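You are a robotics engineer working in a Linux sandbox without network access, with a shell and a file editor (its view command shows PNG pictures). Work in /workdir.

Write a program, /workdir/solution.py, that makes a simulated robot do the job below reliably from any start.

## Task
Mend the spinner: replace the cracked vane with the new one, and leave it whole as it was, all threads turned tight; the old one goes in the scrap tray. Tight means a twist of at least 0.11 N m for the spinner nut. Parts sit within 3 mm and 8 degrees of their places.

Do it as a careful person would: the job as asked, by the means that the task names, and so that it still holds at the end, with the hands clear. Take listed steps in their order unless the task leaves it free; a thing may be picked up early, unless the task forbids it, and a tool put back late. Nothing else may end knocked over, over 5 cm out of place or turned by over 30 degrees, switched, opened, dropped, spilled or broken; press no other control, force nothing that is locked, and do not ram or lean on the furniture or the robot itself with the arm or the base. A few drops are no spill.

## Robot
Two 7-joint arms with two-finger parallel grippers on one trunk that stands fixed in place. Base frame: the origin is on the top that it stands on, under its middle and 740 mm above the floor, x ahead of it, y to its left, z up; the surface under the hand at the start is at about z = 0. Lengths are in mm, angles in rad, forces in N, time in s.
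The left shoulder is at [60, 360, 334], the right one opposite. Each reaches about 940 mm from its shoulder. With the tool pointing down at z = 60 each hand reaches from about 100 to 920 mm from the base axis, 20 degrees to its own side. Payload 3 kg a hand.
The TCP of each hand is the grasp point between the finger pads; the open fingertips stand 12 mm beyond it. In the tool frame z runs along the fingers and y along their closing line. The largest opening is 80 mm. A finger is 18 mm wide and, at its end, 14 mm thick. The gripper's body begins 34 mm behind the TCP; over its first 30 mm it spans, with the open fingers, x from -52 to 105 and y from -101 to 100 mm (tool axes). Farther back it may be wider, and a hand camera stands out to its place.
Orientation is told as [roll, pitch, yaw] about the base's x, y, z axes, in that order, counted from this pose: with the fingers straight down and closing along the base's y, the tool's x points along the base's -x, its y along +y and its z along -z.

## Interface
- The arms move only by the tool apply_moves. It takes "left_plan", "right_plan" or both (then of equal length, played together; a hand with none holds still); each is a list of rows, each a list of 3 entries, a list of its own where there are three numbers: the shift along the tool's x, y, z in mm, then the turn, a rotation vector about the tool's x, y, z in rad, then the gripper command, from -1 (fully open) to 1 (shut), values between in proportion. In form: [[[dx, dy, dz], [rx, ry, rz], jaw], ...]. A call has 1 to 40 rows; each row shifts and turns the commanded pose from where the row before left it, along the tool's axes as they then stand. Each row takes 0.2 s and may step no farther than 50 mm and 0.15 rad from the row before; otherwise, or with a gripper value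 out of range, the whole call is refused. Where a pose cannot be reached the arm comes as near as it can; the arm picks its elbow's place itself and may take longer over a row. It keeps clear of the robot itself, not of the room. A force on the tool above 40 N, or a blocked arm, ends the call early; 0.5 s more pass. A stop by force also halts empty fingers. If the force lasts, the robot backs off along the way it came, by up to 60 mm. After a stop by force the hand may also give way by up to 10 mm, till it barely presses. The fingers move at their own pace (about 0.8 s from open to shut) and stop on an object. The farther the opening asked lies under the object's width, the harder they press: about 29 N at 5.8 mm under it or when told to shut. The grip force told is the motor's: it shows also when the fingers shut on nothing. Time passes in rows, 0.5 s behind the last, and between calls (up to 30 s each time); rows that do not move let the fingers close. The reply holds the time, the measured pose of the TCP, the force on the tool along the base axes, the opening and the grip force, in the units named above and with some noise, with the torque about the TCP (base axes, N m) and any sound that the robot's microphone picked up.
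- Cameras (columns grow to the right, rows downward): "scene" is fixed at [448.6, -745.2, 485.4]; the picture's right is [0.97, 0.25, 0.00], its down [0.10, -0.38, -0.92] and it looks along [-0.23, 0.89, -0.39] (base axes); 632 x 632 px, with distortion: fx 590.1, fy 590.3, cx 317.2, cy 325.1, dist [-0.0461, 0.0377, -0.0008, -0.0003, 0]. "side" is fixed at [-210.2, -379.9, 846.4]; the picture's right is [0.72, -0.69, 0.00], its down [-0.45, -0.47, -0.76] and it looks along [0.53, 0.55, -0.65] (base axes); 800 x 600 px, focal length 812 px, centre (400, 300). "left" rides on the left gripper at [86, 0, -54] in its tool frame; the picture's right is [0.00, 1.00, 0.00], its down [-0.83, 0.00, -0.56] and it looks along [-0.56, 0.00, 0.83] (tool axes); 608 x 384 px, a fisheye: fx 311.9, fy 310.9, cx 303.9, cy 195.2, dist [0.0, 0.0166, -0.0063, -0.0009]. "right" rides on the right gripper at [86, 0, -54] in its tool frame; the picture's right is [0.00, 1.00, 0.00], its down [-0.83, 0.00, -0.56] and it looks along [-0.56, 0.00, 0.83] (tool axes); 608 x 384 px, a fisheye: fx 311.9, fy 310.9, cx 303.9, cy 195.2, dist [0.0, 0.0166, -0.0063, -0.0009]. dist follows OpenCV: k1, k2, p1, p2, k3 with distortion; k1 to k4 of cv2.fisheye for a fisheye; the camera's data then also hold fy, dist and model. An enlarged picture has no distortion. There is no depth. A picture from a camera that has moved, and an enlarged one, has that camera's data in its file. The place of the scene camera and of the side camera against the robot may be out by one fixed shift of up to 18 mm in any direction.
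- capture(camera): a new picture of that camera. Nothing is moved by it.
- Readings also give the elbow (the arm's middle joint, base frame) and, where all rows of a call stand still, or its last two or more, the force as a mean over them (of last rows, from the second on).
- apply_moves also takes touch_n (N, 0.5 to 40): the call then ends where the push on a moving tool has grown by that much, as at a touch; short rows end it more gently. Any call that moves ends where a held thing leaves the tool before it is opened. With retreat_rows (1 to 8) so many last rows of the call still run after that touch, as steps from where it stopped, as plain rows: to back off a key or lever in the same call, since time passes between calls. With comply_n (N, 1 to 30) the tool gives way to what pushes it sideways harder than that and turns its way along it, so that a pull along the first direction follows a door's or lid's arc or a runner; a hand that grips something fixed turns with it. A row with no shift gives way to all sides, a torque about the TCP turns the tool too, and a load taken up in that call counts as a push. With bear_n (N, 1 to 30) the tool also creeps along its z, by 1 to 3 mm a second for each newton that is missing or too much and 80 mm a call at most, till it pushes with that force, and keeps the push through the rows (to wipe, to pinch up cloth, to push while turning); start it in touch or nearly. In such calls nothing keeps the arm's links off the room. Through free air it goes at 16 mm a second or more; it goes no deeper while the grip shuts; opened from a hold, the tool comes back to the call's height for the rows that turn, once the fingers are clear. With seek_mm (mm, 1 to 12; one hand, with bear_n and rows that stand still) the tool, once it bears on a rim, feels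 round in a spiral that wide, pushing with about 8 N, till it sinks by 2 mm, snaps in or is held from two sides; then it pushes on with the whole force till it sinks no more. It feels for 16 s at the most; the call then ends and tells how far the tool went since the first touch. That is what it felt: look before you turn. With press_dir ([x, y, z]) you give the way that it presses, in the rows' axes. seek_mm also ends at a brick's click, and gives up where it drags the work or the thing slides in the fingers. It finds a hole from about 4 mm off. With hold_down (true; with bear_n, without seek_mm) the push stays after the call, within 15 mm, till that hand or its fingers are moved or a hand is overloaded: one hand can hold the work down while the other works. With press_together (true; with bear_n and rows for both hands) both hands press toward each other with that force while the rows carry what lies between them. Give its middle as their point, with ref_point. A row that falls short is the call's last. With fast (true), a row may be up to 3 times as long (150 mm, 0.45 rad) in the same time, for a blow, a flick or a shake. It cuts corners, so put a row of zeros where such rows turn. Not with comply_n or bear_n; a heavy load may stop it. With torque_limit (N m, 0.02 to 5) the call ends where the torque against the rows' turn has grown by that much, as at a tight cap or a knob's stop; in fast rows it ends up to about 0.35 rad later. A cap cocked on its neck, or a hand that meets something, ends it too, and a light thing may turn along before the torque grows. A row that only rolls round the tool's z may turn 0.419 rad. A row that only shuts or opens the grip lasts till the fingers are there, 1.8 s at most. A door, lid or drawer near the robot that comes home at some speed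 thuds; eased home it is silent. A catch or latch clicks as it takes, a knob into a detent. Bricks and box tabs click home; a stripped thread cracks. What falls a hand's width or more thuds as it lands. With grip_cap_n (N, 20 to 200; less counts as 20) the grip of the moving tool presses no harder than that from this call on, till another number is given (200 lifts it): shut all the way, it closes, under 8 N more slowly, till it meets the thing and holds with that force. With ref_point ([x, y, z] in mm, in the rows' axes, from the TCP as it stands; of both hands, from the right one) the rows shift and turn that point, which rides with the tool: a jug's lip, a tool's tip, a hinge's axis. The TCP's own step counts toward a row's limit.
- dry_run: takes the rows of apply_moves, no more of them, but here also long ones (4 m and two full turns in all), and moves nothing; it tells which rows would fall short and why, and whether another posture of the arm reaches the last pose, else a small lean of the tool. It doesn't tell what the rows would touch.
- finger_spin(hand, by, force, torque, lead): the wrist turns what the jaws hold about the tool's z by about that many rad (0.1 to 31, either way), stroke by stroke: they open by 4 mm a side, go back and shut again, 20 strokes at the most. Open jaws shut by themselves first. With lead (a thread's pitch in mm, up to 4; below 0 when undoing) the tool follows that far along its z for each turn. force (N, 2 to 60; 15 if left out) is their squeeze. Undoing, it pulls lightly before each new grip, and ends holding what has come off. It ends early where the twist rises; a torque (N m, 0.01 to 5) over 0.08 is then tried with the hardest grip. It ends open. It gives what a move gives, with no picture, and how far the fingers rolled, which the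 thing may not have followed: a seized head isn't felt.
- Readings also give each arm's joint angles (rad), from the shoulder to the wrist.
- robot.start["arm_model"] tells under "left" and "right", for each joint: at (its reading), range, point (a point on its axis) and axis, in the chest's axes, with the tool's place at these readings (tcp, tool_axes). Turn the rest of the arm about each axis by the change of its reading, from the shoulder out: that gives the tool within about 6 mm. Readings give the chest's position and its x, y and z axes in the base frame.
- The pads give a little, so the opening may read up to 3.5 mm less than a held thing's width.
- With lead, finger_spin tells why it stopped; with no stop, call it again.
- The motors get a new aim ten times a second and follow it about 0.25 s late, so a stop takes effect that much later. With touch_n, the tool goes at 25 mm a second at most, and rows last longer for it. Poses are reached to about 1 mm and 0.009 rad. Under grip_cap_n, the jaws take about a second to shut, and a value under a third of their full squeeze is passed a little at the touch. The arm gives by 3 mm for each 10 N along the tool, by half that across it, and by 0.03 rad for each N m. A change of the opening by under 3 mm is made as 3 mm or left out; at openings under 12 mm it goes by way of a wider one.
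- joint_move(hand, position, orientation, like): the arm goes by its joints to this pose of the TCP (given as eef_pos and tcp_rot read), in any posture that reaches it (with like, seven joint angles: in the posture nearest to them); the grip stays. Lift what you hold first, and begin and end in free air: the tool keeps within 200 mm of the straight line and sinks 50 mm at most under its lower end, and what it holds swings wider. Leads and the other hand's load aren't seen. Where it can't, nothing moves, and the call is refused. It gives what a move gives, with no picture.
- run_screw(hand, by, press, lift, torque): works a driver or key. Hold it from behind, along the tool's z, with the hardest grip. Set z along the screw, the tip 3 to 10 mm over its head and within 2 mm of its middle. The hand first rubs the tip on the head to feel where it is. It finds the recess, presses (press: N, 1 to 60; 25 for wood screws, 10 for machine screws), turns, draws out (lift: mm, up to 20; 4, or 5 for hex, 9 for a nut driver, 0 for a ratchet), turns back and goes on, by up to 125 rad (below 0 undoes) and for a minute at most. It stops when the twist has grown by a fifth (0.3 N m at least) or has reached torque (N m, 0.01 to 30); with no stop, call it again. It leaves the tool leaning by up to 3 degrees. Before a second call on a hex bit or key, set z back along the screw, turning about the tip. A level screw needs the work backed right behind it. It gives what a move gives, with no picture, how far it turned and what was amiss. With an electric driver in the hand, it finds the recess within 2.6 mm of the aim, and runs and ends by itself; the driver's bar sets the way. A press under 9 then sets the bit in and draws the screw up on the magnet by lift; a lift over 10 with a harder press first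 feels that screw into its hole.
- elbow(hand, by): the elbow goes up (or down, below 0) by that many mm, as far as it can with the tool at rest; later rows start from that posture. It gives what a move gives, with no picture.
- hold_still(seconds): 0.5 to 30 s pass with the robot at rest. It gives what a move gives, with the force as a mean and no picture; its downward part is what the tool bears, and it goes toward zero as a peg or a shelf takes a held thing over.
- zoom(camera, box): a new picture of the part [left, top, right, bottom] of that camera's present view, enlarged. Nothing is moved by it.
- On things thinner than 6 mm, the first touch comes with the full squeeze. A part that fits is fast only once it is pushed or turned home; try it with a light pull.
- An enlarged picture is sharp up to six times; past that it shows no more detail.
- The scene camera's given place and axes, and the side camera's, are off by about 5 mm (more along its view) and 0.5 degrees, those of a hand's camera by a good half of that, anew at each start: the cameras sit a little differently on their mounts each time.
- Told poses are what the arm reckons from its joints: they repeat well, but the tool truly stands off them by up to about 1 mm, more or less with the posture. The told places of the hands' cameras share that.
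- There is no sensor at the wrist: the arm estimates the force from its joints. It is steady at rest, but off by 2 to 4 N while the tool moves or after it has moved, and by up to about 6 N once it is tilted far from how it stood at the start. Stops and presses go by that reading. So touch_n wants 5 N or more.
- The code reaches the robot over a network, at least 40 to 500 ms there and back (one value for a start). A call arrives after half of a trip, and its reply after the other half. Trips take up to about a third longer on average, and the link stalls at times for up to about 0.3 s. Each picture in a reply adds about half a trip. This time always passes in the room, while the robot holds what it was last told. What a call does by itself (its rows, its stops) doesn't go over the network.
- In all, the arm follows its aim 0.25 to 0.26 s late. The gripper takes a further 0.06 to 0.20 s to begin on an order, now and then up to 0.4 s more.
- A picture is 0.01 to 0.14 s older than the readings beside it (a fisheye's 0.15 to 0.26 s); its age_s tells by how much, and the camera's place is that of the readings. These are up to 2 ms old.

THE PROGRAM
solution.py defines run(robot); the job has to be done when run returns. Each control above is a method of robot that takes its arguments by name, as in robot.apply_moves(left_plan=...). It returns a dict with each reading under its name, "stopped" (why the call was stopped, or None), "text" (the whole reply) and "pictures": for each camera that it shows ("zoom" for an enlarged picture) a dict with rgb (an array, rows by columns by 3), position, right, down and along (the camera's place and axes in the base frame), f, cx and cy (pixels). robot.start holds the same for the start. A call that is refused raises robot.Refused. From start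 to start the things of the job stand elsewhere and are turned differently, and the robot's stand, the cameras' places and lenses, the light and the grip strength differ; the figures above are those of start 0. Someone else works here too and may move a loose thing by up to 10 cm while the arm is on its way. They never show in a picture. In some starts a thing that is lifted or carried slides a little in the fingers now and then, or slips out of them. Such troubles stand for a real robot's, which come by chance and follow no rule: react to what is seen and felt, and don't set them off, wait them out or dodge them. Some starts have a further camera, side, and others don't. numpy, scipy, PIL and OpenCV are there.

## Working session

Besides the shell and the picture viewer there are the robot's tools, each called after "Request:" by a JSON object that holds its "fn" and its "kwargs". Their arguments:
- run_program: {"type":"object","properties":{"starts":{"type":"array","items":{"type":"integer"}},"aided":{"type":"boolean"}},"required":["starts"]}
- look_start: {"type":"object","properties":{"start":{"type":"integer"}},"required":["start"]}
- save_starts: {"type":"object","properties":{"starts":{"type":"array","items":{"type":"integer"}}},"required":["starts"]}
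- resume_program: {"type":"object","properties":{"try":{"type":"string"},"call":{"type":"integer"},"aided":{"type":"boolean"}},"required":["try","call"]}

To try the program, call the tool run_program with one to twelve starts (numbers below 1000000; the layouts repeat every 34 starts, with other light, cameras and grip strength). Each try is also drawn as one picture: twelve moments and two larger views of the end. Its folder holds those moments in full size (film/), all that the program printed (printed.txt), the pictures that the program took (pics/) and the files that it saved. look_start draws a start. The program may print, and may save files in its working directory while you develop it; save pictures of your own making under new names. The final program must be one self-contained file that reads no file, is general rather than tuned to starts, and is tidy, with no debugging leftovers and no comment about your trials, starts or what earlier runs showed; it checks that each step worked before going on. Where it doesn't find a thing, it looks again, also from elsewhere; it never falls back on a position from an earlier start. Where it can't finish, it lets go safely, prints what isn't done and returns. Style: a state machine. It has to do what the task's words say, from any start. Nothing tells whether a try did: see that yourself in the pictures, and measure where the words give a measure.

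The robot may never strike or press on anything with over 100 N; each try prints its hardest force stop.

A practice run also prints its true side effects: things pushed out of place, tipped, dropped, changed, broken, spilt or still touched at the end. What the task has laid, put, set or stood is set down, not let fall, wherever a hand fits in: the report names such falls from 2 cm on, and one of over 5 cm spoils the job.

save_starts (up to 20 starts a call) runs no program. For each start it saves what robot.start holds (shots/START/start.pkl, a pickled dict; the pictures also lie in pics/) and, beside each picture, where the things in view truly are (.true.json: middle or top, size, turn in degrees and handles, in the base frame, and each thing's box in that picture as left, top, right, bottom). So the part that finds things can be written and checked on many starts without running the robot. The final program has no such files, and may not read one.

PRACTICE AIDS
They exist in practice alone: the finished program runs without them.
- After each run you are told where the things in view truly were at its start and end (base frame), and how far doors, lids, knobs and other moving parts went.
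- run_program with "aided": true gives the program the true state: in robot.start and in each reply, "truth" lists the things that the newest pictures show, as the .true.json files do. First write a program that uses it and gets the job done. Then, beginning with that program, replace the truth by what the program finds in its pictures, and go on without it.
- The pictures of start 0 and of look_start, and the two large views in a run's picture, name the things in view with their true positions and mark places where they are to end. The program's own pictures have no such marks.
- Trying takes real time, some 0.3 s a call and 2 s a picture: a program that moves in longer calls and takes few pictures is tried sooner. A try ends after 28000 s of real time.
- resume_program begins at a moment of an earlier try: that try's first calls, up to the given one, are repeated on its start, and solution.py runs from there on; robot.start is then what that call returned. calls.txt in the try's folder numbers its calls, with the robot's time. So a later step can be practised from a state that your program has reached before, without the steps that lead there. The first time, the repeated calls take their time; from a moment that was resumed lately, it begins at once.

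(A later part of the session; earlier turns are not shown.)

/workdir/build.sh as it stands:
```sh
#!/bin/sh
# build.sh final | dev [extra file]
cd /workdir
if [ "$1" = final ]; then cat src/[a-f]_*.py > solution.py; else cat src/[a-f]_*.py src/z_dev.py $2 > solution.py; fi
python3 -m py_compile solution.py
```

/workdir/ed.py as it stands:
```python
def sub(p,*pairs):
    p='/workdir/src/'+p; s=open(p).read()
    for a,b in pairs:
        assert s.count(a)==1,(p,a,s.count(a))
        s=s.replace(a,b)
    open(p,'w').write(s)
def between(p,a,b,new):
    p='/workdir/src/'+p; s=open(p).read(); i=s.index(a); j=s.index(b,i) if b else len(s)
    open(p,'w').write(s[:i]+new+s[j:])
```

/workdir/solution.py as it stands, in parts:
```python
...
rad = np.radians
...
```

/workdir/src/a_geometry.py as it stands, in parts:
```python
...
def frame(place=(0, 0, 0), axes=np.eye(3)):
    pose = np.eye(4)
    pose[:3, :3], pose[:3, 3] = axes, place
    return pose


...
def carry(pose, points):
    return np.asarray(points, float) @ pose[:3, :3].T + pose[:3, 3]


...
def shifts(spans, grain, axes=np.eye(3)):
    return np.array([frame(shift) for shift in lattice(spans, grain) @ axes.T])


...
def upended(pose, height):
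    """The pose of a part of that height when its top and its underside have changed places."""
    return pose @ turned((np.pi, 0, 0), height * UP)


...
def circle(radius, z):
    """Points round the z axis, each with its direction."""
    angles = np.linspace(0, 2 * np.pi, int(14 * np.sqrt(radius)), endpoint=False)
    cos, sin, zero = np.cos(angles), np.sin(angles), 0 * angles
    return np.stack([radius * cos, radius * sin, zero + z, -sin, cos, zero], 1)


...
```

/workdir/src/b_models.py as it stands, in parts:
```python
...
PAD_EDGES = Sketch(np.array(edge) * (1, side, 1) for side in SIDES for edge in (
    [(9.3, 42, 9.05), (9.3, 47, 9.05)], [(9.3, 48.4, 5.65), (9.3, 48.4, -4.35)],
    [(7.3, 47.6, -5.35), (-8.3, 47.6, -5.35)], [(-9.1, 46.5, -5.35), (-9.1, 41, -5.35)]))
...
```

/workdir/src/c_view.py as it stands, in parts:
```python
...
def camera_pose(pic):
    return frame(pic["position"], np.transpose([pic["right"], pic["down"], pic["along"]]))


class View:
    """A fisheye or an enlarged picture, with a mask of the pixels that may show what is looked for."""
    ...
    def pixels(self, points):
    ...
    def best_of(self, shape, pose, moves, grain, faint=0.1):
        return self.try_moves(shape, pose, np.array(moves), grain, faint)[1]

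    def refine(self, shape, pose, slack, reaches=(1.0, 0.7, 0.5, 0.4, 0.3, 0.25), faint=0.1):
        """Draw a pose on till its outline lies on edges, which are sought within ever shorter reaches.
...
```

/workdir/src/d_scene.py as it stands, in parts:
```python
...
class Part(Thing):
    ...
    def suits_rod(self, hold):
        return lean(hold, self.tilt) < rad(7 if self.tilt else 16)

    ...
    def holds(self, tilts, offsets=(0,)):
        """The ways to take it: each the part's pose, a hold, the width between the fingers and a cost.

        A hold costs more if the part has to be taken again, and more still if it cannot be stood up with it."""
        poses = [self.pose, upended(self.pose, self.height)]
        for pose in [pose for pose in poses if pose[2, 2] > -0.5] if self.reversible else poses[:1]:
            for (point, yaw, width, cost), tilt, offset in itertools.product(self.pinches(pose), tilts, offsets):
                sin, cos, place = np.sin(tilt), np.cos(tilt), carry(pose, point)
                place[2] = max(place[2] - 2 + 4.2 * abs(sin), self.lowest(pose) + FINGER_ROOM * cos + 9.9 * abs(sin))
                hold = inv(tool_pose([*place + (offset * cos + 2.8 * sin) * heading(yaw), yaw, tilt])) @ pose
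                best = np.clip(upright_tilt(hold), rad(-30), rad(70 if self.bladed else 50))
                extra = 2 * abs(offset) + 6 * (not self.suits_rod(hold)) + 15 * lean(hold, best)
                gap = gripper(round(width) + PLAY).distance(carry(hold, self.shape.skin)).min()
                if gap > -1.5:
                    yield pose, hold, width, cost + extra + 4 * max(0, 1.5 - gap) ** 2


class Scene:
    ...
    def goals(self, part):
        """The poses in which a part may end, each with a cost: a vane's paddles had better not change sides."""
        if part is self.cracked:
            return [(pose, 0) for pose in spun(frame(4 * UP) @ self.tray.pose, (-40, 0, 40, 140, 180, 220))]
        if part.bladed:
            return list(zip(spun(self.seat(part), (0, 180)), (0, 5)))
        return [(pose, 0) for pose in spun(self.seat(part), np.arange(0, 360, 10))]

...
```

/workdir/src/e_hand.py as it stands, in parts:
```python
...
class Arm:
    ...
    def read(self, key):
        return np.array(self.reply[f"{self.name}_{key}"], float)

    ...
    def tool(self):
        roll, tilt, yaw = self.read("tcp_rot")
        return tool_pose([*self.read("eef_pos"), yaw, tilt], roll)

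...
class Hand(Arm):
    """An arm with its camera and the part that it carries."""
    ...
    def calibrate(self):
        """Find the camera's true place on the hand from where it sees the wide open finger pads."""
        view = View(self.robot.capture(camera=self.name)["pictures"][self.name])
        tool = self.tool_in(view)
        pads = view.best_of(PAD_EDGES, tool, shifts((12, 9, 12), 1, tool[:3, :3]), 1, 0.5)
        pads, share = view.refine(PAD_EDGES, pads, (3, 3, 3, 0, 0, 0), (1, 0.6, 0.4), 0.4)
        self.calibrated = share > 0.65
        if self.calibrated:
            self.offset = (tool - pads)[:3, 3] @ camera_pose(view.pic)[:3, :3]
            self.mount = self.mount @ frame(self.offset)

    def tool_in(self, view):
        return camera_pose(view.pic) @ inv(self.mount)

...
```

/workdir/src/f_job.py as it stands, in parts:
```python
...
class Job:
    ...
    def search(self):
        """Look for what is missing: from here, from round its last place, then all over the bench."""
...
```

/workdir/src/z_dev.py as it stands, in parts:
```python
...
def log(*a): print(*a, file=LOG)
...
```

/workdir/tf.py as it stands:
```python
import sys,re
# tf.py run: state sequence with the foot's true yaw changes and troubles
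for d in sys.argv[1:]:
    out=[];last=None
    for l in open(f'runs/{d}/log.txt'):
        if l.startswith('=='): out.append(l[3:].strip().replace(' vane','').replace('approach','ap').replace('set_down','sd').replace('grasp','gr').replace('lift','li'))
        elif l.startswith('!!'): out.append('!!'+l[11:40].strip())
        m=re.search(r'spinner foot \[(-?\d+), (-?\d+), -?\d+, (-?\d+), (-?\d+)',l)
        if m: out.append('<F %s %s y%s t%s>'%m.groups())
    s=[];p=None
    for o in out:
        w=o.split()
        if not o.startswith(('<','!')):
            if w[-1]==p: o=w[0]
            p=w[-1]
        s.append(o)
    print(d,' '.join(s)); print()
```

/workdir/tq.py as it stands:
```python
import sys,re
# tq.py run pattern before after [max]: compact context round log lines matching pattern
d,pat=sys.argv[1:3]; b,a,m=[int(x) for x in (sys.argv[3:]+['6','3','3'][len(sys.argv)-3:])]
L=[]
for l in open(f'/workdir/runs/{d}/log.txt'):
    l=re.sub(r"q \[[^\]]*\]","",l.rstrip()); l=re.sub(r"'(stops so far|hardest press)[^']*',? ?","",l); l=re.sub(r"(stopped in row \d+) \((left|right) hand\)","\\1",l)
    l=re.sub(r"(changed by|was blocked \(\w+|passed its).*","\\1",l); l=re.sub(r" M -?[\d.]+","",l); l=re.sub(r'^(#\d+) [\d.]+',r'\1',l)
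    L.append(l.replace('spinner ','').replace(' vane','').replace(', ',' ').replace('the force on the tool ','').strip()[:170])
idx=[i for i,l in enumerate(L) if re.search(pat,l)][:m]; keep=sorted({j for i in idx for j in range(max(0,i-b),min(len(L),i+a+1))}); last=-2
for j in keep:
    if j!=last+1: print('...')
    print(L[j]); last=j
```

```bash
cd /workdir && cat > n35.py <<'EOF'
import pickle,sys,numpy as np,cv2,types
src=''.join(open(f'src/{f}').read() for f in ['a_geometry.py','b_models.py','c_view.py','d_scene.py','e_hand.py','f_job.py'])
S=types.ModuleType('S'); exec(src,S.__dict__)
def load(d,upto=10**9):
    f=open(f'runs/{d}/rec.pkl','rb'); out=[]
    while len(out)<upto:
        try: n,k,r=pickle.load(f)
        except EOFError: break
        out.append((n,k,r))
    return out
def pic(p): return dict(p,rgb=cv2.imdecode(p['rgb'],1))
def hand(R,name):
    st=dict(R[0][2]); st['pictures']={k:pic(p) for k,p in st['pictures'].items()}
    return S.Hand(types.SimpleNamespace(start=st),name)
def cal(h,p):
    view=S.View(p); tool=h.tool_in(view)
    pads=view.best_of(S.PAD_EDGES,tool,S.shifts((12,9,12),1,tool[:3,:3]),1,0.5)
    pads,share=view.refine(S.PAD_EDGES,pads,(3,3,3,0,0,0),(1,0.6,0.4),0.4)
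    return (tool-pads)[:3,3]@S.camera_pose(p)[:3,:3],share,pads,view
if __name__=='__main__':
    R=load(sys.argv[1],16); h=hand(R,sys.argv[2]); tiles=[]
    for i,(n,k,r) in enumerate(R):
        if sys.argv[2] in r.get('pictures',{}) and (i==0 or n=='capture') and i<12:
            p=pic(r['pictures'][sys.argv[2]]); off,sh,pads,v=cal(h,p); print(i,n,off.round(1),sh)
            im=cv2.resize(p['rgb'],None,fx=3,fy=3,interpolation=cv2.INTER_CUBIC)
            for q in v.pixels(S.carry(pads,S.PAD_EDGES.lines[:,:3])): cv2.circle(im,tuple(int(round(x)) for x in (q+.5)*3-.5),1,(255,0,0),-1)
            c=v.pixels(S.carry(pads,[[0,45,0],[0,-45,0]]))*3
            tiles.append(np.hstack([im[int(y)-120:int(y)+120,int(x)-130:int(x)+130] for x,y in c[::-1]]))
    tiles=(tiles+[0*tiles[0]])[:(len(tiles)+1)//2*2]
    cv2.imwrite('my/s1.png',np.vstack([np.hstack(tiles[i:i+2]) for i in range(0,len(tiles),2)])[...,::-1])
EOF
python3 n35.py 028_start149 right
```

```text
0 start [1.9 0.2 5.4] 0.58
2 capture [1.9 0.2 5.4] 0.6
5 capture [1.9 0.1 5.4] 0.64
8 capture [1.8 0.2 5.2] 0.62
10 capture [1.8 0.2 5.2] 0.54
11 capture [1.8 0.2 5.2] 0.56
```

View /workdir/my/s1.png

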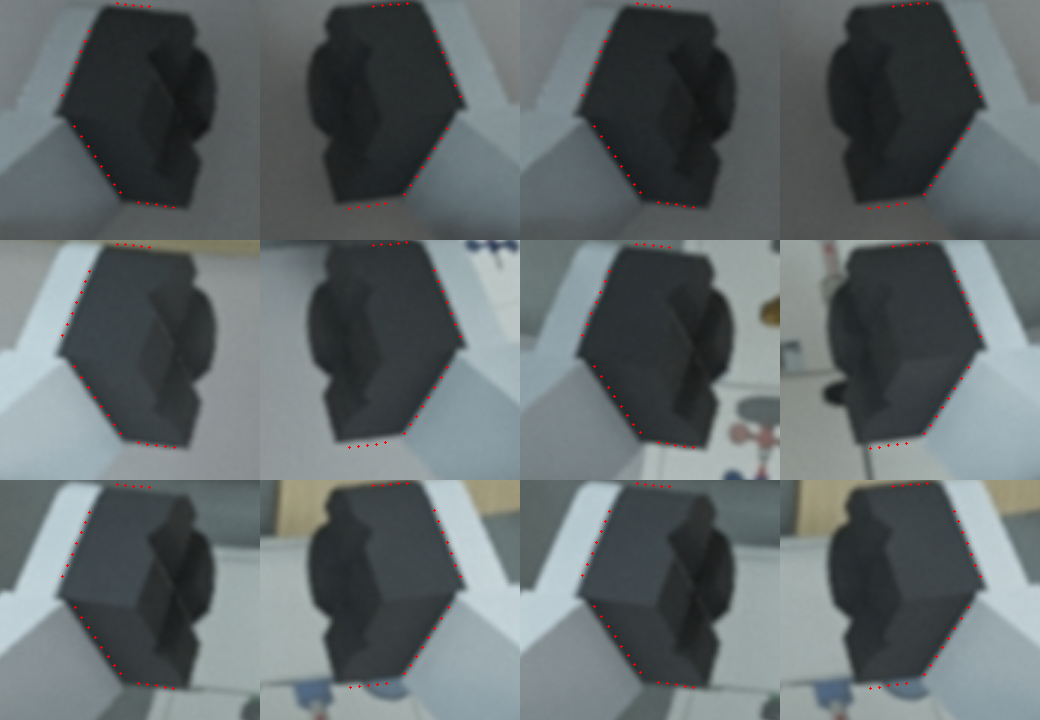

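```bash
cd /workdir && cat > n36.py <<'EOF'
from n35 import *
import glob,os
from multiprocessing import Pool
def one(d):
    out=[]
    try: R=load(d,1)
    except Exception: return out
    for name in ('left','right'):
        h=hand(R,name); p=pic(R[0][2]['pictures'][name]); view=S.View(p); tool=h.tool_in(view)
        p0=view.best_of(S.PAD_EDGES,tool,S.shifts((12,9,12),1,tool[:3,:3]),1,0.5)
        a,sa=view.refine(S.PAD_EDGES,p0,(3,3,3,0,0,0),(1,0.6,0.4),0.4)
        b,sb=view.refine(S.PAD_EDGES,p0,(3,3,3,0.01,0,0.01),(1,0.6,0.4),0.4)
        fs=[]
        for sh in ([0,0,18],[18,0,0],[0,0,-18],[-18,0,0],[0,14,0],[0,-14,0]):
            t2=p0@S.frame(sh); q=view.best_of(S.PAD_EDGES,t2,S.shifts((6,5,6),1,tool[:3,:3]),1,0.5)
            fs.append(view.refine(S.PAD_EDGES,q,(3,3,3,0.01,0,0.01),(1,0.6,0.4),0.4)[1])
        out.append((d,name,sa,sb,np.linalg.norm((a-b)[:3,3]),max(fs)))
    return out
ds={os.path.basename(os.path.dirname(f)).split('_')[1]:os.path.basename(os.path.dirname(f)) for f in sorted(glob.glob('runs/0[12]*/rec.pkl'))}
with Pool(8) as P: rows=sum(P.map(one,list(ds.values())),[])
A=np.array([r[2:] for r in rows]); print(len(A)); print(np.percentile(A,[0,2,10,50,90,98,100],axis=0).round(2))
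for r in sorted(rows,key=lambda r:r[2])[:6]: print(r[:2],np.round(r[2:],2))
EOF
OMP_NUM_THREADS=1 timeout 550 python3 n36.py
```

```text
multiprocessing.pool.RemoteTraceback: 
"""
Traceback (most recent call last):
  File "/workdir/n36.py", line 9, in one
    h=hand(R,name); p=pic(R[0][2]['pictures'][name]); view=S.View(p); tool=h.tool_in(view)
  File "/workdir/n35.py", line 14, in hand
    return S.Hand(types.SimpleNamespace(start=st),name)
           ~~~~~~^^^^^^^^^^^^^^^^^^^^^^^^^^^^^^^^^^^^^^
  File "<string>", line 970, in __init__
KeyError: 'left'
"""

The above exception was the direct cause of the following exception:

Traceback (most recent call last):
  File "/workdir/n36.py", line 20, in <module>
    with Pool(8) as P: rows=sum(P.map(one,list(ds.values())),[])
                                ~~~~~^^^^^^^^^^^^^^^^^^^^^^^
KeyError: 'left'
```

```bash
cd /workdir && sed -i "s/    for name in ('left','right'):/    if not {'left','right'}<=set(R[0][2]['pictures']) or R[0][2]['clock']>1: print('skip',d); return out\n    for name in ('left','right'):/" n36.py && OMP_NUM_THREADS=1 timeout 550 python3 n36.py
```

```text
skip 025_start81
skip 023_start83
skip 017_start20
skip 021_start76
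202
[[0.58 0.76 0.   0.2 ]
 [0.68 0.8  0.01 0.24]
 [0.8  0.84 0.02 0.24]
 [0.9  0.94 0.03 0.26]
 [0.96 1.   0.06 0.3 ]
 [1.   1.   0.1  0.34]
 [1.   1.   0.13 0.36]]
('028_start149', 'right') [0.58 0.86 0.03 0.26]
('019_start40', 'left') [0.6  0.9  0.13 0.24]
('020_start73', 'right') [0.64 0.88 0.12 0.24]
('020_start79', 'right') [0.66 0.86 0.05 0.28]
('018_start57', 'left') [0.68 0.88 0.13 0.26]
('018_start47', 'right') [0.72 0.88 0.04 0.24]
```

```bash
cd /workdir && python3 - <<'EOF'
from ed import sub
sub('e_hand.py',("(3, 3, 3, 0, 0, 0), (1, 0.6, 0.4), 0.4)\n        self.calibrated = share > 0.65","(3, 3, 3, 0.01, 0, 0.01), (1, 0.6, 0.4), 0.4)\n        self.calibrated = share > 0.55"))
sub('d_scene.py',
("        poses = [self.pose, upended(self.pose, self.height)]\n","        poses, again = [self.pose, upended(self.pose, self.height)], 6 * (1 + len(self.haunts))\n"),
("+ 6 * (not self.suits_rod(hold)) +","+ again * (not self.suits_rod(hold)) +"),
("(0, 180)), (0, 5)))","(0, 180)), (0, 3)))"))
EOF
awk 'length>120 {print FILENAME": "FNR}' src/[a-f]_*.py; ./build.sh dev && echo ok; for d in runs/019_* runs/02[678]_*; do echo -n "${d#runs/0}:$(grep -c '== park' $d/log.txt) "; done
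```

```text
ok
19_start34:4 19_start35:4 19_start36:4 19_start37:7 19_start38:4 19_start39:4 19_start40:4 19_start41:4 19_start42:4 19_start43:5 19_start44:4 19_start45:4 26_start114:4 26_start115:4 26_start116:4 26_start117:4 26_start118:4 26_start119:4 26_start120:4 26_start121:4 26_start122:4 26_start123:4 26_start124:4 26_start125:4 27_start102:4 27_start103:4 27_start104:4 27_start105:9 27_start106:4 27_start107:4 27_start108:4 27_start109:4 27_start110:4 27_start111:4 27_start154:4 27_start157:5 28_start102:4 28_start111:4 28_start112:4 28_start113:13 28_start122:4 28_start148:4 28_start149:4 28_start150:4 28_start151:4 28_start155:4 28_start158:4 28_start159:4 
```

Request:
{"fn": "run_program", "kwargs": {"starts": [149,113,105,138,140,142,144,146,147,152,153,156], "aided": true}}

```text
start 149: the program ran to its end; ended at 571 s after 265 calls; force stops 0; side effects: none; picture: runs/029_start149/film.png
truly, at the start (base frame, mm): spinner foot middle [221.0, 78.0, 108.0], turned -89.0 degrees; red vane middle [221.0, 78.0, 62.0], turned -89.0 degrees; vane spacer middle [221.0, 78.0, 89.0], turned -89.0 degrees; new vane middle [315.0, 310.0, 29.0], turned -89.0 degrees; vane spacer middle [221.0, 78.0, 143.0], turned -89.0 degrees; green vane middle [221.0, 78.0, 170.0], turned -89.0 degrees; thrust washer middle [221.0, 78.0, 194.0], turned -89.0 degrees; spinner nut middle [221.0, 78.0, 208.0], turned -89.0 degrees; cracked vane middle [221.0, 78.0, 116.0], turned -89.0 degrees; scrap top [342.0, -164.0, 4.0], turned -91.0 degrees; spinner leaflet middle [565.0, 48.0, 133.0], turned -89.0 degrees
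truly, at the end (base frame, mm): spinner foot middle [222.0, 78.0, 108.0], turned -91.0 degrees; red vane middle [222.0, 78.0, 62.0], turned -91.0 degrees; vane spacer middle [222.0, 78.0, 89.0], turned -91.0 degrees; new vane middle [222.0, 78.0, 116.0], turned -91.0 degrees; vane spacer middle [222.0, 78.0, 143.0], turned -91.0 degrees; green vane middle [222.0, 78.0, 170.0], turned -91.0 degrees; thrust washer middle [222.0, 78.0, 194.0], turned -91.0 degrees; spinner nut middle [222.0, 78.0, 208.0], turned 82.0 degrees; cracked vane middle [348.0, -163.0, 24.0], turned -50.0 degrees; scrap top [342.0, -164.0, 4.0], turned -91.0 degrees
The spinner is mended.

start 113: the program ran to its end; ended at 662 s after 335 calls; force stops 0; side effects: none; picture: runs/029_start113/film.png
truly, at the start (base frame, mm): spinner foot middle [227.0, 20.0, 108.0], turned -28.0 degrees; red vane middle [227.0, 20.0, 62.0], turned -28.0 degrees; vane spacer middle [227.0, 20.0, 89.0], turned -28.0 degrees; new vane middle [339.0, 329.0, 29.0], turned -94.0 degrees; vane spacer middle [227.0, 20.0, 143.0], turned -28.0 degrees; green vane middle [227.0, 20.0, 170.0], turned -28.0 degrees; thrust washer middle [227.0, 20.0, 194.0], turned -28.0 degrees; spinner nut middle [227.0, 20.0, 208.0], turned -28.0 degrees; cracked vane middle [227.0, 20.0, 116.0], turned -28.0 degrees; scrap top [293.0, -176.0, 4.0], turned -89.0 degrees; spinner leaflet middle [565.0, 45.0, 133.0], turned -94.0 degrees
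truly, at the end (base frame, mm): spinner foot middle [226.0, 21.0, 108.0], turned -23.0 degrees; red vane middle [226.0, 21.0, 62.0], turned -23.0 degrees; vane spacer middle [226.0, 21.0, 89.0], turned -23.0 degrees; new vane middle [227.0, 21.0, 116.0], turned 157.0 degrees; vane spacer middle [227.0, 21.0, 143.0], turned 115.0 degrees; green vane middle [227.0, 21.0, 170.0], turned -23.0 degrees; thrust washer middle [227.0, 21.0, 194.0], turned -37.0 degrees; spinner nut middle [226.0, 21.0, 208.0], turned 51.0 degrees; cracked vane middle [297.0, -175.0, 24.0], turned -40.0 degrees; scrap top [293.0, -176.0, 4.0], turned -89.0 degrees
grasp: the fingers did not close on the spacer
fit: the nut did not slide down the rod
The spinner is mended.

start 105: the program ran to its end; ended at 675 s after 339 calls; force stops 0; side effects: none; picture: runs/029_start105/film.png
truly, at the start (base frame, mm): spinner foot middle [299.0, 27.0, 108.0], turned -114.0 degrees; red vane middle [299.0, 27.0, 62.0], turned -114.0 degrees; vane spacer middle [299.0, 27.0, 89.0], turned -114.0 degrees; new vane middle [323.0, 324.0, 29.0], turned -89.0 degrees; vane spacer middle [299.0, 27.0, 143.0], turned -114.0 degrees; green vane middle [299.0, 27.0, 170.0], turned -114.0 degrees; thrust washer middle [299.0, 27.0, 194.0], turned -114.0 degrees; spinner nut middle [299.0, 27.0, 208.0], turned -114.0 degrees; cracked vane middle [299.0, 27.0, 116.0], turned -114.0 degrees; scrap top [299.0, -219.0, 4.0], turned -122.0 degrees; spinner leaflet middle [574.0, 64.0, 133.0], turned -89.0 degrees
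truly, at the end (base frame, mm): spinner foot middle [299.0, 28.0, 108.0], turned -115.0 degrees; red vane middle [299.0, 28.0, 62.0], turned -115.0 degrees; vane spacer middle [299.0, 28.0, 89.0], turned -115.0 degrees; new vane middle [299.0, 28.0, 116.0], turned -115.0 degrees; vane spacer middle [299.0, 28.0, 143.0], turned -107.0 degrees; green vane middle [299.0, 28.0, 170.0], turned -115.0 degrees; thrust washer middle [299.0, 28.0, 194.0], turned 143.0 degrees; spinner nut middle [299.0, 28.0, 208.0], turned -55.0 degrees; cracked vane middle [307.0, -217.0, 24.0], turned -68.0 degrees; scrap top [299.0, -219.0, 4.0], turned -122.0 degrees
set_down: the washer slipped out of the fingers
The spinner is mended.

start 138: the program ran to its end; ended at 554 s after 263 calls; force stops 0; side effects: none; picture: runs/029_start138/film.png
truly, at the start (base frame, mm): spinner foot middle [240.0, 89.0, 108.0], turned -108.0 degrees; red vane middle [240.0, 89.0, 62.0], turned -108.0 degrees; vane spacer middle [240.0, 89.0, 89.0], turned -108.0 degrees; new vane middle [323.0, 350.0, 29.0], turned -90.0 degrees; vane spacer middle [240.0, 89.0, 143.0], turned -108.0 degrees; green vane middle [240.0, 89.0, 170.0], turned -108.0 degrees; thrust washer middle [240.0, 89.0, 194.0], turned -108.0 degrees; spinner nut middle [240.0, 89.0, 208.0], turned -108.0 degrees; cracked vane middle [240.0, 89.0, 116.0], turned -108.0 degrees; scrap top [315.0, -176.0, 4.0], turned -60.0 degrees; spinner leaflet middle [569.0, 84.0, 133.0], turned -90.0 degrees
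truly, at the end (base frame, mm): spinner foot middle [239.0, 88.0, 108.0], turned -106.0 degrees; red vane middle [239.0, 88.0, 62.0], turned -106.0 degrees; vane spacer middle [239.0, 88.0, 89.0], turned -106.0 degrees; new vane middle [240.0, 88.0, 116.0], turned -106.0 degrees; vane spacer middle [240.0, 88.0, 143.0], turned -116.0 degrees; green vane middle [240.0, 88.0, 170.0], turned -105.0 degrees; thrust washer middle [240.0, 88.0, 194.0], turned -13.0 degrees; spinner nut middle [239.0, 88.0, 208.0], turned 4.0 degrees; cracked vane middle [318.0, -175.0, 24.0], turned -110.0 degrees; scrap top [315.0, -176.0, 4.0], turned -60.0 degrees
The spinner is mended.

start 140: the program ran to its end; ended at 585 s after 265 calls; force stops 0; side effects: none; picture: runs/029_start140/film.png
truly, at the start (base frame, mm): spinner foot middle [204.0, 71.0, 108.0], turned -126.0 degrees; red vane middle [204.0, 71.0, 62.0], turned -126.0 degrees; vane spacer middle [204.0, 71.0, 89.0], turned -126.0 degrees; new vane middle [316.0, 349.0, 29.0], turned -89.0 degrees; vane spacer middle [204.0, 71.0, 143.0], turned -126.0 degrees; green vane middle [204.0, 71.0, 170.0], turned -126.0 degrees; thrust washer middle [204.0, 71.0, 194.0], turned -126.0 degrees; spinner nut middle [204.0, 71.0, 208.0], turned -126.0 degrees; cracked vane middle [204.0, 71.0, 116.0], turned -126.0 degrees; scrap top [343.0, -211.0, 4.0], turned -79.0 degrees; spinner leaflet middle [568.0, 89.0, 133.0], turned -89.0 degrees
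truly, at the end (base frame, mm): spinner foot middle [203.0, 72.0, 108.0], turned -121.0 degrees; red vane middle [202.0, 72.0, 62.0], turned -121.0 degrees; vane spacer middle [202.0, 72.0, 89.0], turned -121.0 degrees; new vane middle [203.0, 72.0, 116.0], turned -121.0 degrees; vane spacer middle [203.0, 72.0, 143.0], turned -91.0 degrees; green vane middle [203.0, 72.0, 170.0], turned -120.0 degrees; thrust washer middle [203.0, 72.0, 194.0], turned -163.0 degrees; spinner nut middle [203.0, 72.0, 208.0], turned -51.0 degrees; cracked vane middle [350.0, -209.0, 24.0], turned -80.0 degrees; scrap top [343.0, -211.0, 4.0], turned -79.0 degrees
The spinner is mended.

start 142: the program ran to its end; ended at 512 s after 265 calls; force stops 0; side effects: none; picture: runs/029_start142/film.png
truly, at the start (base frame, mm): spinner foot middle [200.0, 71.0, 108.0], turned -107.0 degrees; red vane middle [200.0, 71.0, 62.0], turned -107.0 degrees; vane spacer middle [200.0, 71.0, 89.0], turned -107.0 degrees; new vane middle [296.0, 308.0, 29.0], turned -85.0 degrees; vane spacer middle [200.0, 71.0, 143.0], turned -107.0 degrees; green vane middle [200.0, 71.0, 170.0], turned -107.0 degrees; thrust washer middle [200.0, 71.0, 194.0], turned -107.0 degrees; spinner nut middle [200.0, 71.0, 208.0], turned -107.0 degrees; cracked vane middle [200.0, 71.0, 116.0], turned -107.0 degrees; scrap top [317.0, -212.0, 4.0], turned -99.0 degrees; spinner leaflet middle [563.0, 63.0, 133.0], turned -85.0 degrees; vane board middle [296.0, 308.0, 12.0], turned -85.0 degrees
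truly, at the end (base frame, mm): spinner foot middle [200.0, 71.0, 108.0], turned -109.0 degrees; red vane middle [200.0, 71.0, 62.0], turned -109.0 degrees; vane spacer middle [200.0, 71.0, 89.0], turned -109.0 degrees; new vane middle [200.0, 71.0, 116.0], turned -109.0 degrees; vane spacer middle [200.0, 71.0, 143.0], turned -110.0 degrees; green vane middle [200.0, 71.0, 170.0], turned -109.0 degrees; thrust washer middle [200.0, 71.0, 194.0], turned -139.0 degrees; spinner nut middle [200.0, 71.0, 208.0], turned -46.0 degrees; cracked vane middle [321.0, -210.0, 24.0], turned -50.0 degrees; scrap top [317.0, -212.0, 4.0], turned -99.0 degrees
The spinner is mended.

start 144: the program ran to its end; ended at 543 s after 268 calls; force stops 0; side effects: none; picture: runs/029_start144/film.png
truly, at the start (base frame, mm): spinner foot middle [176.0, 124.0, 108.0], turned -113.0 degrees; red vane middle [176.0, 124.0, 62.0], turned -113.0 degrees; vane spacer middle [176.0, 124.0, 89.0], turned -113.0 degrees; new vane middle [312.0, 335.0, 29.0], turned -89.0 degrees; vane spacer middle [176.0, 124.0, 143.0], turned -113.0 degrees; green vane middle [176.0, 124.0, 170.0], turned -113.0 degrees; thrust washer middle [176.0, 124.0, 194.0], turned -113.0 degrees; spinner nut middle [176.0, 124.0, 208.0], turned -113.0 degrees; cracked vane middle [176.0, 124.0, 116.0], turned -113.0 degrees; scrap top [319.0, -215.0, 4.0], turned -82.0 degrees; spinner leaflet middle [563.0, 74.0, 133.0], turned -89.0 degrees; scrap tray middle [319.0, -215.0, 15.0], turned -82.0 degrees
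truly, at the end (base frame, mm): spinner foot middle [176.0, 124.0, 108.0], turned -113.0 degrees; red vane middle [176.0, 124.0, 62.0], turned -113.0 degrees; vane spacer middle [176.0, 124.0, 89.0], turned -113.0 degrees; new vane middle [176.0, 124.0, 116.0], turned -113.0 degrees; vane spacer middle [176.0, 123.0, 143.0], turned -113.0 degrees; green vane middle [176.0, 124.0, 170.0], turned -113.0 degrees; thrust washer middle [176.0, 124.0, 194.0], turned -87.0 degrees; spinner nut middle [176.0, 124.0, 208.0], turned -59.0 degrees; cracked vane middle [322.0, -213.0, 24.0], turned -50.0 degrees; scrap top [319.0, -215.0, 4.0], turned -82.0 degrees
set_down: the washer slipped out of the fingers
The spinner is mended.

start 146: the program ran to its end; ended at 568 s after 294 calls; force stops 0; side effects: none; picture: runs/029_start146/film.png
truly, at the start (base frame, mm): spinner foot middle [281.0, 0.0, 108.0], turned -146.0 degrees; red vane middle [281.0, 0.0, 62.0], turned -146.0 degrees; vane spacer middle [281.0, 0.0, 89.0], turned -146.0 degrees; new vane middle [313.0, 354.0, 29.0], turned -90.0 degrees; vane spacer middle [281.0, 0.0, 143.0], turned -146.0 degrees; green vane middle [281.0, 0.0, 170.0], turned -146.0 degrees; thrust washer middle [281.0, 0.0, 194.0], turned -146.0 degrees; spinner nut middle [281.0, 0.0, 208.0], turned -146.0 degrees; cracked vane middle [281.0, 0.0, 116.0], turned -146.0 degrees; scrap top [310.0, -206.0, 4.0], turned -84.0 degrees; spinner leaflet middle [558.0, 87.0, 133.0], turned -90.0 degrees
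truly, at the end (base frame, mm): spinner foot middle [283.0, -1.0, 108.0], turned -149.0 degrees; red vane middle [283.0, -1.0, 62.0], turned -149.0 degrees; vane spacer middle [283.0, -1.0, 89.0], turned -149.0 degrees; new vane middle [283.0, 0.0, 116.0], turned -149.0 degrees; vane spacer middle [283.0, 0.0, 143.0], turned -139.0 degrees; green vane middle [283.0, -1.0, 170.0], turned -149.0 degrees; thrust washer middle [283.0, -1.0, 194.0], turned -146.0 degrees; spinner nut middle [283.0, -1.0, 208.0], turned -55.0 degrees; cracked vane middle [313.0, -204.0, 24.0], turned 152.0 degrees; scrap top [310.0, -206.0, 4.0], turned -84.0 degrees
The spinner is mended.

start 147: the program ran to its end; ended at 544 s after 269 calls; force stops 0; side effects: none; picture: runs/029_start147/film.png
truly, at the start (base frame, mm): spinner foot middle [227.0, 20.0, 108.0], turned -28.0 degrees; red vane middle [227.0, 20.0, 62.0], turned -28.0 degrees; vane spacer middle [227.0, 20.0, 89.0], turned -28.0 degrees; new vane middle [339.0, 329.0, 29.0], turned -94.0 degrees; vane spacer middle [227.0, 20.0, 143.0], turned -28.0 degrees; green vane middle [227.0, 20.0, 170.0], turned -28.0 degrees; thrust washer middle [227.0, 20.0, 194.0], turned -28.0 degrees; spinner nut middle [227.0, 20.0, 208.0], turned -28.0 degrees; cracked vane middle [227.0, 20.0, 116.0], turned -28.0 degrees; scrap top [293.0, -176.0, 4.0], turned -89.0 degrees; spinner leaflet middle [565.0, 45.0, 133.0], turned -94.0 degrees; vane board middle [339.0, 329.0, 12.0], turned -94.0 degrees
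truly, at the end (base frame, mm): spinner foot middle [224.0, 21.0, 108.0], turned -32.0 degrees; red vane middle [224.0, 21.0, 62.0], turned -32.0 degrees; vane spacer middle [224.0, 21.0, 89.0], turned -32.0 degrees; new vane middle [224.0, 21.0, 116.0], turned 148.0 degrees; vane spacer middle [224.0, 21.0, 143.0], turned -21.0 degrees; green vane middle [224.0, 21.0, 170.0], turned -31.0 degrees; thrust washer middle [224.0, 21.0, 194.0], turned -51.0 degrees; spinner nut middle [224.0, 21.0, 208.0], turned 5.0 degrees; cracked vane middle [298.0, -171.0, 24.0], turned -34.0 degrees; scrap top [293.0, -176.0, 4.0], turned -89.0 degrees
The spinner is mended.

start 152: the program ran to its end; ended at 564 s after 266 calls; force stops 0; side effects: none; picture: runs/029_start152/film.png
truly, at the start (base frame, mm): spinner foot middle [242.0, 113.0, 108.0], turned -84.0 degrees; red vane middle [242.0, 113.0, 62.0], turned -84.0 degrees; vane spacer middle [242.0, 113.0, 89.0], turned -84.0 degrees; new vane middle [314.0, 311.0, 29.0], turned -87.0 degrees; vane spacer middle [242.0, 113.0, 143.0], turned -84.0 degrees; green vane middle [242.0, 113.0, 170.0], turned -84.0 degrees; thrust washer middle [242.0, 113.0, 194.0], turned -84.0 degrees; spinner nut middle [242.0, 113.0, 208.0], turned -84.0 degrees; cracked vane middle [242.0, 113.0, 116.0], turned -84.0 degrees; scrap top [323.0, -211.0, 4.0], turned -75.0 degrees; spinner leaflet middle [572.0, 57.0, 133.0], turned -87.0 degrees
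truly, at the end (base frame, mm): spinner foot middle [243.0, 113.0, 108.0], turned -90.0 degrees; red vane middle [243.0, 113.0, 62.0], turned -90.0 degrees; new vane middle [243.0, 113.0, 116.0], turned -90.0 degrees; vane spacer middle [243.0, 113.0, 143.0], turned -79.0 degrees; green vane middle [243.0, 113.0, 170.0], turned -90.0 degrees; thrust washer middle [243.0, 113.0, 194.0], turned -92.0 degrees; spinner nut middle [243.0, 113.0, 208.0], turned -25.0 degrees; cracked vane middle [324.0, -208.0, 24.0], turned -50.0 degrees; scrap top [323.0, -211.0, 4.0], turned -75.0 degrees
The spinner is mended.

start 153: the program ran to its end; ended at 492 s after 262 calls; force stops 0; side effects: none; picture: runs/029_start153/film.png
truly, at the start (base frame, mm): spinner foot middle [353.0, 11.0, 108.0], turned -48.0 degrees; red vane middle [353.0, 11.0, 62.0], turned -48.0 degrees; vane spacer middle [353.0, 11.0, 89.0], turned -48.0 degrees; new vane middle [309.0, 268.0, 29.0], turned -87.0 degrees; vane spacer middle [353.0, 11.0, 143.0], turned -48.0 degrees; green vane middle [353.0, 11.0, 170.0], turned -48.0 degrees; thrust washer middle [353.0, 11.0, 194.0], turned -48.0 degrees; spinner nut middle [353.0, 11.0, 208.0], turned -48.0 degrees; cracked vane middle [353.0, 11.0, 116.0], turned -48.0 degrees; scrap top [306.0, -220.0, 4.0], turned -95.0 degrees; spinner leaflet middle [567.0, 13.0, 133.0], turned -88.0 degrees; scrap tray middle [306.0, -220.0, 15.0], turned -95.0 degrees
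truly, at the end (base frame, mm): spinner foot middle [354.0, 12.0, 108.0], turned -47.0 degrees; red vane middle [353.0, 12.0, 62.0], turned -47.0 degrees; vane spacer middle [353.0, 12.0, 89.0], turned -47.0 degrees; new vane middle [354.0, 11.0, 116.0], turned -47.0 degrees; vane spacer middle [353.0, 11.0, 143.0], turned -58.0 degrees; green vane middle [354.0, 12.0, 170.0], turned -47.0 degrees; thrust washer middle [353.0, 11.0, 194.0], turned -48.0 degrees; spinner nut middle [354.0, 12.0, 208.0], turned -13.0 degrees; cracked vane middle [308.0, -225.0, 24.0], turned -60.0 degrees; scrap top [306.0, -220.0, 4.0], turned -95.0 degrees
The spinner is mended.

start 156: the program ran to its end; ended at 605 s after 271 calls; force stops 0; side effects: none; picture: runs/029_start156/film.png
truly, at the start (base frame, mm): spinner foot middle [329.0, 115.0, 108.0], turned -53.0 degrees; red vane middle [329.0, 115.0, 62.0], turned -53.0 degrees; vane spacer middle [329.0, 115.0, 89.0], turned -53.0 degrees; new vane middle [341.0, 396.0, 29.0], turned -97.0 degrees; vane spacer middle [329.0, 115.0, 143.0], turned -53.0 degrees; green vane middle [329.0, 115.0, 170.0], turned -53.0 degrees; thrust washer middle [329.0, 115.0, 194.0], turned -53.0 degrees; spinner nut middle [329.0, 115.0, 208.0], turned -53.0 degrees; cracked vane middle [329.0, 115.0, 116.0], turned -53.0 degrees; scrap top [314.0, -170.0, 4.0], turned -76.0 degrees; spinner leaflet middle [552.0, 101.0, 133.0], turned -97.0 degrees
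truly, at the end (base frame, mm): spinner foot middle [327.0, 115.0, 108.0], turned -52.0 degrees; red vane middle [327.0, 115.0, 62.0], turned -52.0 degrees; vane spacer middle [327.0, 115.0, 89.0], turned -52.0 degrees; new vane middle [327.0, 116.0, 116.0], turned -52.0 degrees; vane spacer middle [327.0, 115.0, 143.0], turned -52.0 degrees; green vane middle [327.0, 116.0, 170.0], turned -51.0 degrees; thrust washer middle [327.0, 116.0, 194.0], turned -170.0 degrees; spinner nut middle [327.0, 115.0, 208.0], turned -22.0 degrees; cracked vane middle [316.0, -168.0, 24.0], turned -40.0 degrees; scrap top [314.0, -170.0, 4.0], turned -76.0 degrees
The spinner is mended.
```

```bash
cd /workdir && python3 tf.py 029_start113 029_start105 029_start146; python3 tq.py 029_start113 'nut did not' 14 0 1 | cut -c1-140; cat > n37.py <<'EOF'
import glob,re
for d in sorted(glob.glob('runs/02[789]_*')):
    L=open(d+'/log.txt').read().split('\n'); i=max(k for k,l in enumerate(L) if 'resists True' in l)
    M=[float(re.search(r' M (-?[\d.]+)',l).group(1)) for l in L[:i] if l.startswith('#') and ' M ' in l][-3:]
    print(d[6:].replace('_start',':'),round(M[1]-M[2],2),round(M[1]-M[0],2),end=' | ')
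EOF
python3 n37.py; grep -il 'crack' runs/02[789]_*/log.txt | wc -l; grep -ihoE "(sound|heard)[^']*" runs/02[789]_*/log.txt | sort | uniq -c
```

```text
029_start113 survey nut search ap gr unscrew <F 227 21 y-23 t0> li park sd ap washer gr li park sd ap green gr li park sd ap spacer gr li park sd ap cracked gr li scrap sd ap new gr li fit verify ap spacer gr !!the fingers did not close on recover search ap search ap gr li park sd ap gr li fit ap green gr li fit verify ap washer gr li fit ap nut gr li fit !!the nut did not slide down th recover li fit screw tighten check finish

029_start105 survey nut search ap gr unscrew li park sd ap washer gr li park sd !!the washer slipped out of the recover search ap green gr li park sd ap spacer gr li park sd ap cracked gr li scrap sd ap new gr li fit verify ap spacer gr li park sd ap gr li fit ap green gr li fit verify ap washer gr li fit park sd ap gr li fit park sd ap gr li fit ap nut gr li fit screw tighten check finish

029_start146 survey nut search ap gr unscrew <F 282 -1 y-144 t0> li park sd ap washer gr li park sd ap green gr li park sd ap spacer gr li park sd ap cracked gr li scrap sd ap new gr li fit verify ap gr li fit verify ap spacer gr li fit ap green gr li fit verify ap washer gr li fit ap nut gr li fit screw <F 283 -1 y-146 t0> tighten <F 283 -1 y-149 t0> check finish

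...
#291 r [227.4 22.1 255.4] [0.005 0.002 1.895] F [0.8 -1.4 -0.5] o 24.4
>> nut [228 22 249 74 1]
@292 align True [227.4 22.5 0.0] y-21.9 t0.0 ERR [1.4 1.5 0.0] 0.1 sh [0.55 0.72]
@293 tip None [226.8 21.8 0.0] y-21.9 t0.0 ERR [0.8 0.8 0.0] 0.1 sh [0.68 0.46]
@294 inspect nut True [227.2 22.0 242.2] y78.6 t0.8 ERR [-0.8 -0.0 0.2] hold [0.0 0.2 13.2] sh [0.96]
#295 r [227.4 22.5 255.4] [0.003 0.016 1.888] F [0.8 -1.4 -0.2] o 24.4
>> nut [228 22 249 74 0]
#296 r [227.1 22.3 235.4] [-0.002 0.017 1.887] F [1.6 -1.4 -0.3] o 24.4
>> nut [227 22 229 74 0]
#297 r [226.9 22.5 228.6] [-0.002 0.017 1.888] F [0.4 -1.7 0.0] o 24.4  ['stopped in row 4: changed by
>> nut [227 22 222 74 0]
lower 8.923326484556725
#298 r [226.6 22.3 227.8] [-0.002 0.017 1.888] F [0.2 -1.8 -1.7] o 24.4  ['stopped in row 2: changed by
lower 8.123326484556742
!! TROUBLE the nut did not slide down the rod
27:102 0.28 0.25 | 27:103 0.39 0.36 | 27:104 0.29 0.24 | 27:105 0.32 0.44 | 27:106 0.22 0.28 | 27:107 0.42 0.33 | 27:108 0.26 0.26 | 27:109 0.31 0.27 | 27:110 0.27 0.24 | 27:111 0.3 0.44 | 27:154 0.34 0.38 | 27:157 0.29 0.34 | 28:102 0.34 0.33 | 28:111 0.36 0.48 | 28:112 0.33 0.24 | 28:113 0.4 0.4 | 28:122 0.4 0.36 | 28:148 0.39 0.44 | 28:149 0.29 0.3 | 28:150 0.37 0.32 | 28:151 0.17 0.2 | 28:155 0.36 0.41 | 28:158 0.36 0.15 | 28:159 0.43 0.4 | 29:105 0.38 0.26 | 29:113 0.32 0.21 | 29:138 0.37 0.32 | 29:140 0.25 0.21 | 29:142 0.43 0.36 | 29:144 0.44 0.4 | 29:146 0.24 0.2 | 29:147 0.24 0.38 | 29:149 0.4 0.29 | 29:152 0.41 0.47 | 29:153 0.43 0.41 | 29:156 0.34 0.46 | 36
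      4 heard: thud
```

```bash
cd /workdir && grep -hE 'inspect washer' runs/029_start105/log.txt runs/027_start105/log.txt | cut -c1-150; python3 - <<'EOF'
import glob,re,numpy as np,collections
D=collections.defaultdict(list)
for f in glob.glob('runs/02[6789]_*/log.txt')+glob.glob('runs/019_*/log.txt'):
    for l in open(f):
        m=re.search(r'inspect (\w+).* sh \[(.*)\]',l)
        if m: D[m.group(1)].append((float(m.group(2).split(',')[-1]),f[5:-8]))
for k,v in D.items(): print(k,len(v),np.percentile([a for a,_ in v],[0,2,5,10,50]).round(2),sorted(v)[:5])
EOF
```

```text
   @229 inspect washer True [300.9, 28.0, 239.1] y46.1 t1.4 ERR [-0.1, 0.0, -0.4] hold [-4.9, 0.1, 14.8] sh [0.87]
   @232 inspect washer True [300.9, 175.3, 35.0] y129.7 t0.5 ERR [-1.1, 0.3, -0.5] hold [-5.0, 0.1, 14.8] sh [0.87]
   @252 inspect washer True [298.7, 27.4, 239.5] y46.1 t1.3 ERR [-0.3, 0.4, -1.0] hold [-3.9, 0.1, 15.5] sh [0.87]
   @255 inspect washer True [200.8, -75.2, 35.0] y149.7 t0.5 ERR [-0.2, -0.2, -0.5] hold [-3.9, 0.1, 15.6] sh [0.89]
   @280 inspect washer True [298.3, 28.7, 239.8] y-74.3 t0.3 ERR [0.3, -0.3, 0.3] hold [-2.8, 0.2, 15.2] sh [0.9]
   @52 inspect washer True [498.2, -300.6, 32.7] y19.9 t0.5 ERR [-0.8, 0.4, -0.8] hold [0.4, 0.2, 14.2] sh [0.82]
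   @310 inspect washer True [299.2, 27.4, 239.3] y82.4 t1.2 ERR [0.2, 0.4, -0.2] hold [-3.5, 0.2, 15.5] sh [0.89]
   @313 inspect washer True [299.5, 174.7, 34.1] y160.0 t0.4 ERR [-0.5, -0.3, -0.4] hold [-3.6, 0.1, 15.6] sh [0.89]
   @333 inspect washer True [299.8, 27.8, 239.5] y82.7 t0.9 ERR [-0.2, 0.8, -1.0] hold [-3.5, 0.2, 15.5] sh [0.88]
nut 242 [0.65 0.8  0.83 0.84 0.9 ] [(0.65, '027_start157'), (0.77, '027_start102'), (0.78, '019_start37'), (0.79, '028_start158'), (0.8, '027_start108')]
washer 132 [0.74 0.77 0.78 0.81 0.86] [(0.74, '028_start149'), (0.76, '019_start45'), (0.76, '029_start147'), (0.77, '028_start149'), (0.77, '028_start149')]
green 121 [0.45 0.61 0.64 0.66 0.73] [(0.45, '028_start149'), (0.51, '028_start149'), (0.61, '019_start45'), (0.62, '029_start147'), (0.64, '019_start45')]
spacer 131 [0.6  0.63 0.64 0.66 0.73] [(0.6, '027_start102'), (0.62, '027_start102'), (0.62, '028_start102'), (0.63, '026_start122'), (0.63, '028_start102')]
cracked 60 [0.51 0.63 0.69 0.69 0.74] [(0.51, '028_start149'), (0.62, '026_start114'), (0.68, '026_start119'), (0.69, '019_start43'), (0.69, '019_start45')]
new 70 [0.63 0.66 0.67 0.7  0.76] [(0.63, '028_start102'), (0.66, '026_start121'), (0.66, '029_start146'), (0.67, '027_start104'), (0.68, '027_start102')]
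```

```bash
cd /workdir && python3 - <<'EOF'
from ed import sub
sub('d_scene.py',("rad(7 if self.tilt else 16)","rad(7 if self.tilt else 18)"))
EOF
cp -r src old/src9; ./build.sh final && wc -l solution.py && grep -nE 'truth|open\(|pickle|log\(|imwrite|TODO|start [0-9]|trial' solution.py; (python3 -m pyflakes solution.py 2>&1 | head); md5sum solution.py
```

```text
1522 solution.py
286:        self.log = np.log(pic["rgb"].astype(np.float32) + 12)
python3.13: No module named pyflakes
12c7171290b4d6d948b4b0d9642c7795  solution.py
```

Request:
{"fn": "run_program", "kwargs": {"starts": [171,173]}}

```text
start 171: the program ran to its end; ended at 532 s after 284 calls; force stops 0; side effects: none; picture: runs/030_start171/film.png
truly, at the start (base frame, mm): spinner foot middle [140.0, 107.0, 108.0], turned -147.0 degrees; red vane middle [140.0, 107.0, 62.0], turned -147.0 degrees; vane spacer middle [140.0, 107.0, 89.0], turned -147.0 degrees; new vane middle [311.0, 339.0, 29.0], turned -91.0 degrees; vane spacer middle [140.0, 107.0, 143.0], turned -147.0 degrees; green vane middle [140.0, 107.0, 170.0], turned -147.0 degrees; thrust washer middle [140.0, 107.0, 194.0], turned -147.0 degrees; spinner nut middle [140.0, 107.0, 208.0], turned -147.0 degrees; cracked vane middle [140.0, 107.0, 116.0], turned -147.0 degrees; scrap top [337.0, -178.0, 4.0], turned -94.0 degrees; spinner leaflet middle [553.0, 69.0, 133.0], turned -91.0 degrees; vane board middle [311.0, 339.0, 12.0], turned -91.0 degrees
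truly, at the end (base frame, mm): spinner foot middle [142.0, 105.0, 108.0], turned -151.0 degrees; red vane middle [142.0, 105.0, 62.0], turned -151.0 degrees; vane spacer middle [142.0, 105.0, 89.0], turned -151.0 degrees; new vane middle [142.0, 105.0, 116.0], turned -151.0 degrees; vane spacer middle [142.0, 105.0, 143.0], turned -141.0 degrees; green vane middle [142.0, 105.0, 170.0], turned -151.0 degrees; thrust washer middle [142.0, 105.0, 194.0], turned -139.0 degrees; spinner nut middle [142.0, 105.0, 208.0], turned -131.0 degrees; cracked vane middle [340.0, -182.0, 24.0], turned -130.0 degrees; scrap top [337.0, -178.0, 4.0], turned -94.0 degrees
grasp: the fingers did not close on the green vane
The spinner is mended.

start 173: the program ran to its end; ended at 655 s after 309 calls; force stops 0; side effects: none; picture: runs/030_start173/film.png
truly, at the start (base frame, mm): spinner foot middle [299.0, 27.0, 108.0], turned -114.0 degrees; red vane middle [299.0, 27.0, 62.0], turned -114.0 degrees; vane spacer middle [299.0, 27.0, 89.0], turned -114.0 degrees; new vane middle [323.0, 324.0, 29.0], turned -89.0 degrees; vane spacer middle [299.0, 27.0, 143.0], turned -114.0 degrees; green vane middle [299.0, 27.0, 170.0], turned -114.0 degrees; thrust washer middle [299.0, 27.0, 194.0], turned -114.0 degrees; spinner nut middle [299.0, 27.0, 208.0], turned -114.0 degrees; cracked vane middle [299.0, 27.0, 116.0], turned -114.0 degrees; scrap top [299.0, -219.0, 4.0], turned -122.0 degrees; spinner leaflet middle [574.0, 64.0, 133.0], turned -89.0 degrees
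truly, at the end (base frame, mm): spinner foot middle [300.0, 28.0, 108.0], turned -111.0 degrees; red vane middle [300.0, 28.0, 62.0], turned -111.0 degrees; vane spacer middle [300.0, 28.0, 89.0], turned -111.0 degrees; new vane middle [300.0, 28.0, 116.0], turned -111.0 degrees; vane spacer middle [300.0, 28.0, 143.0], turned -111.0 degrees; green vane middle [300.0, 28.0, 170.0], turned 69.0 degrees; thrust washer middle [300.0, 28.0, 194.0], turned -129.0 degrees; spinner nut middle [300.0, 28.0, 208.0], turned -57.0 degrees; cracked vane middle [305.0, -218.0, 24.0], turned -70.0 degrees; scrap top [299.0, -219.0, 4.0], turned -122.0 degrees
set_down: the green vane slipped out of the fingers
The spinner is mended.
```

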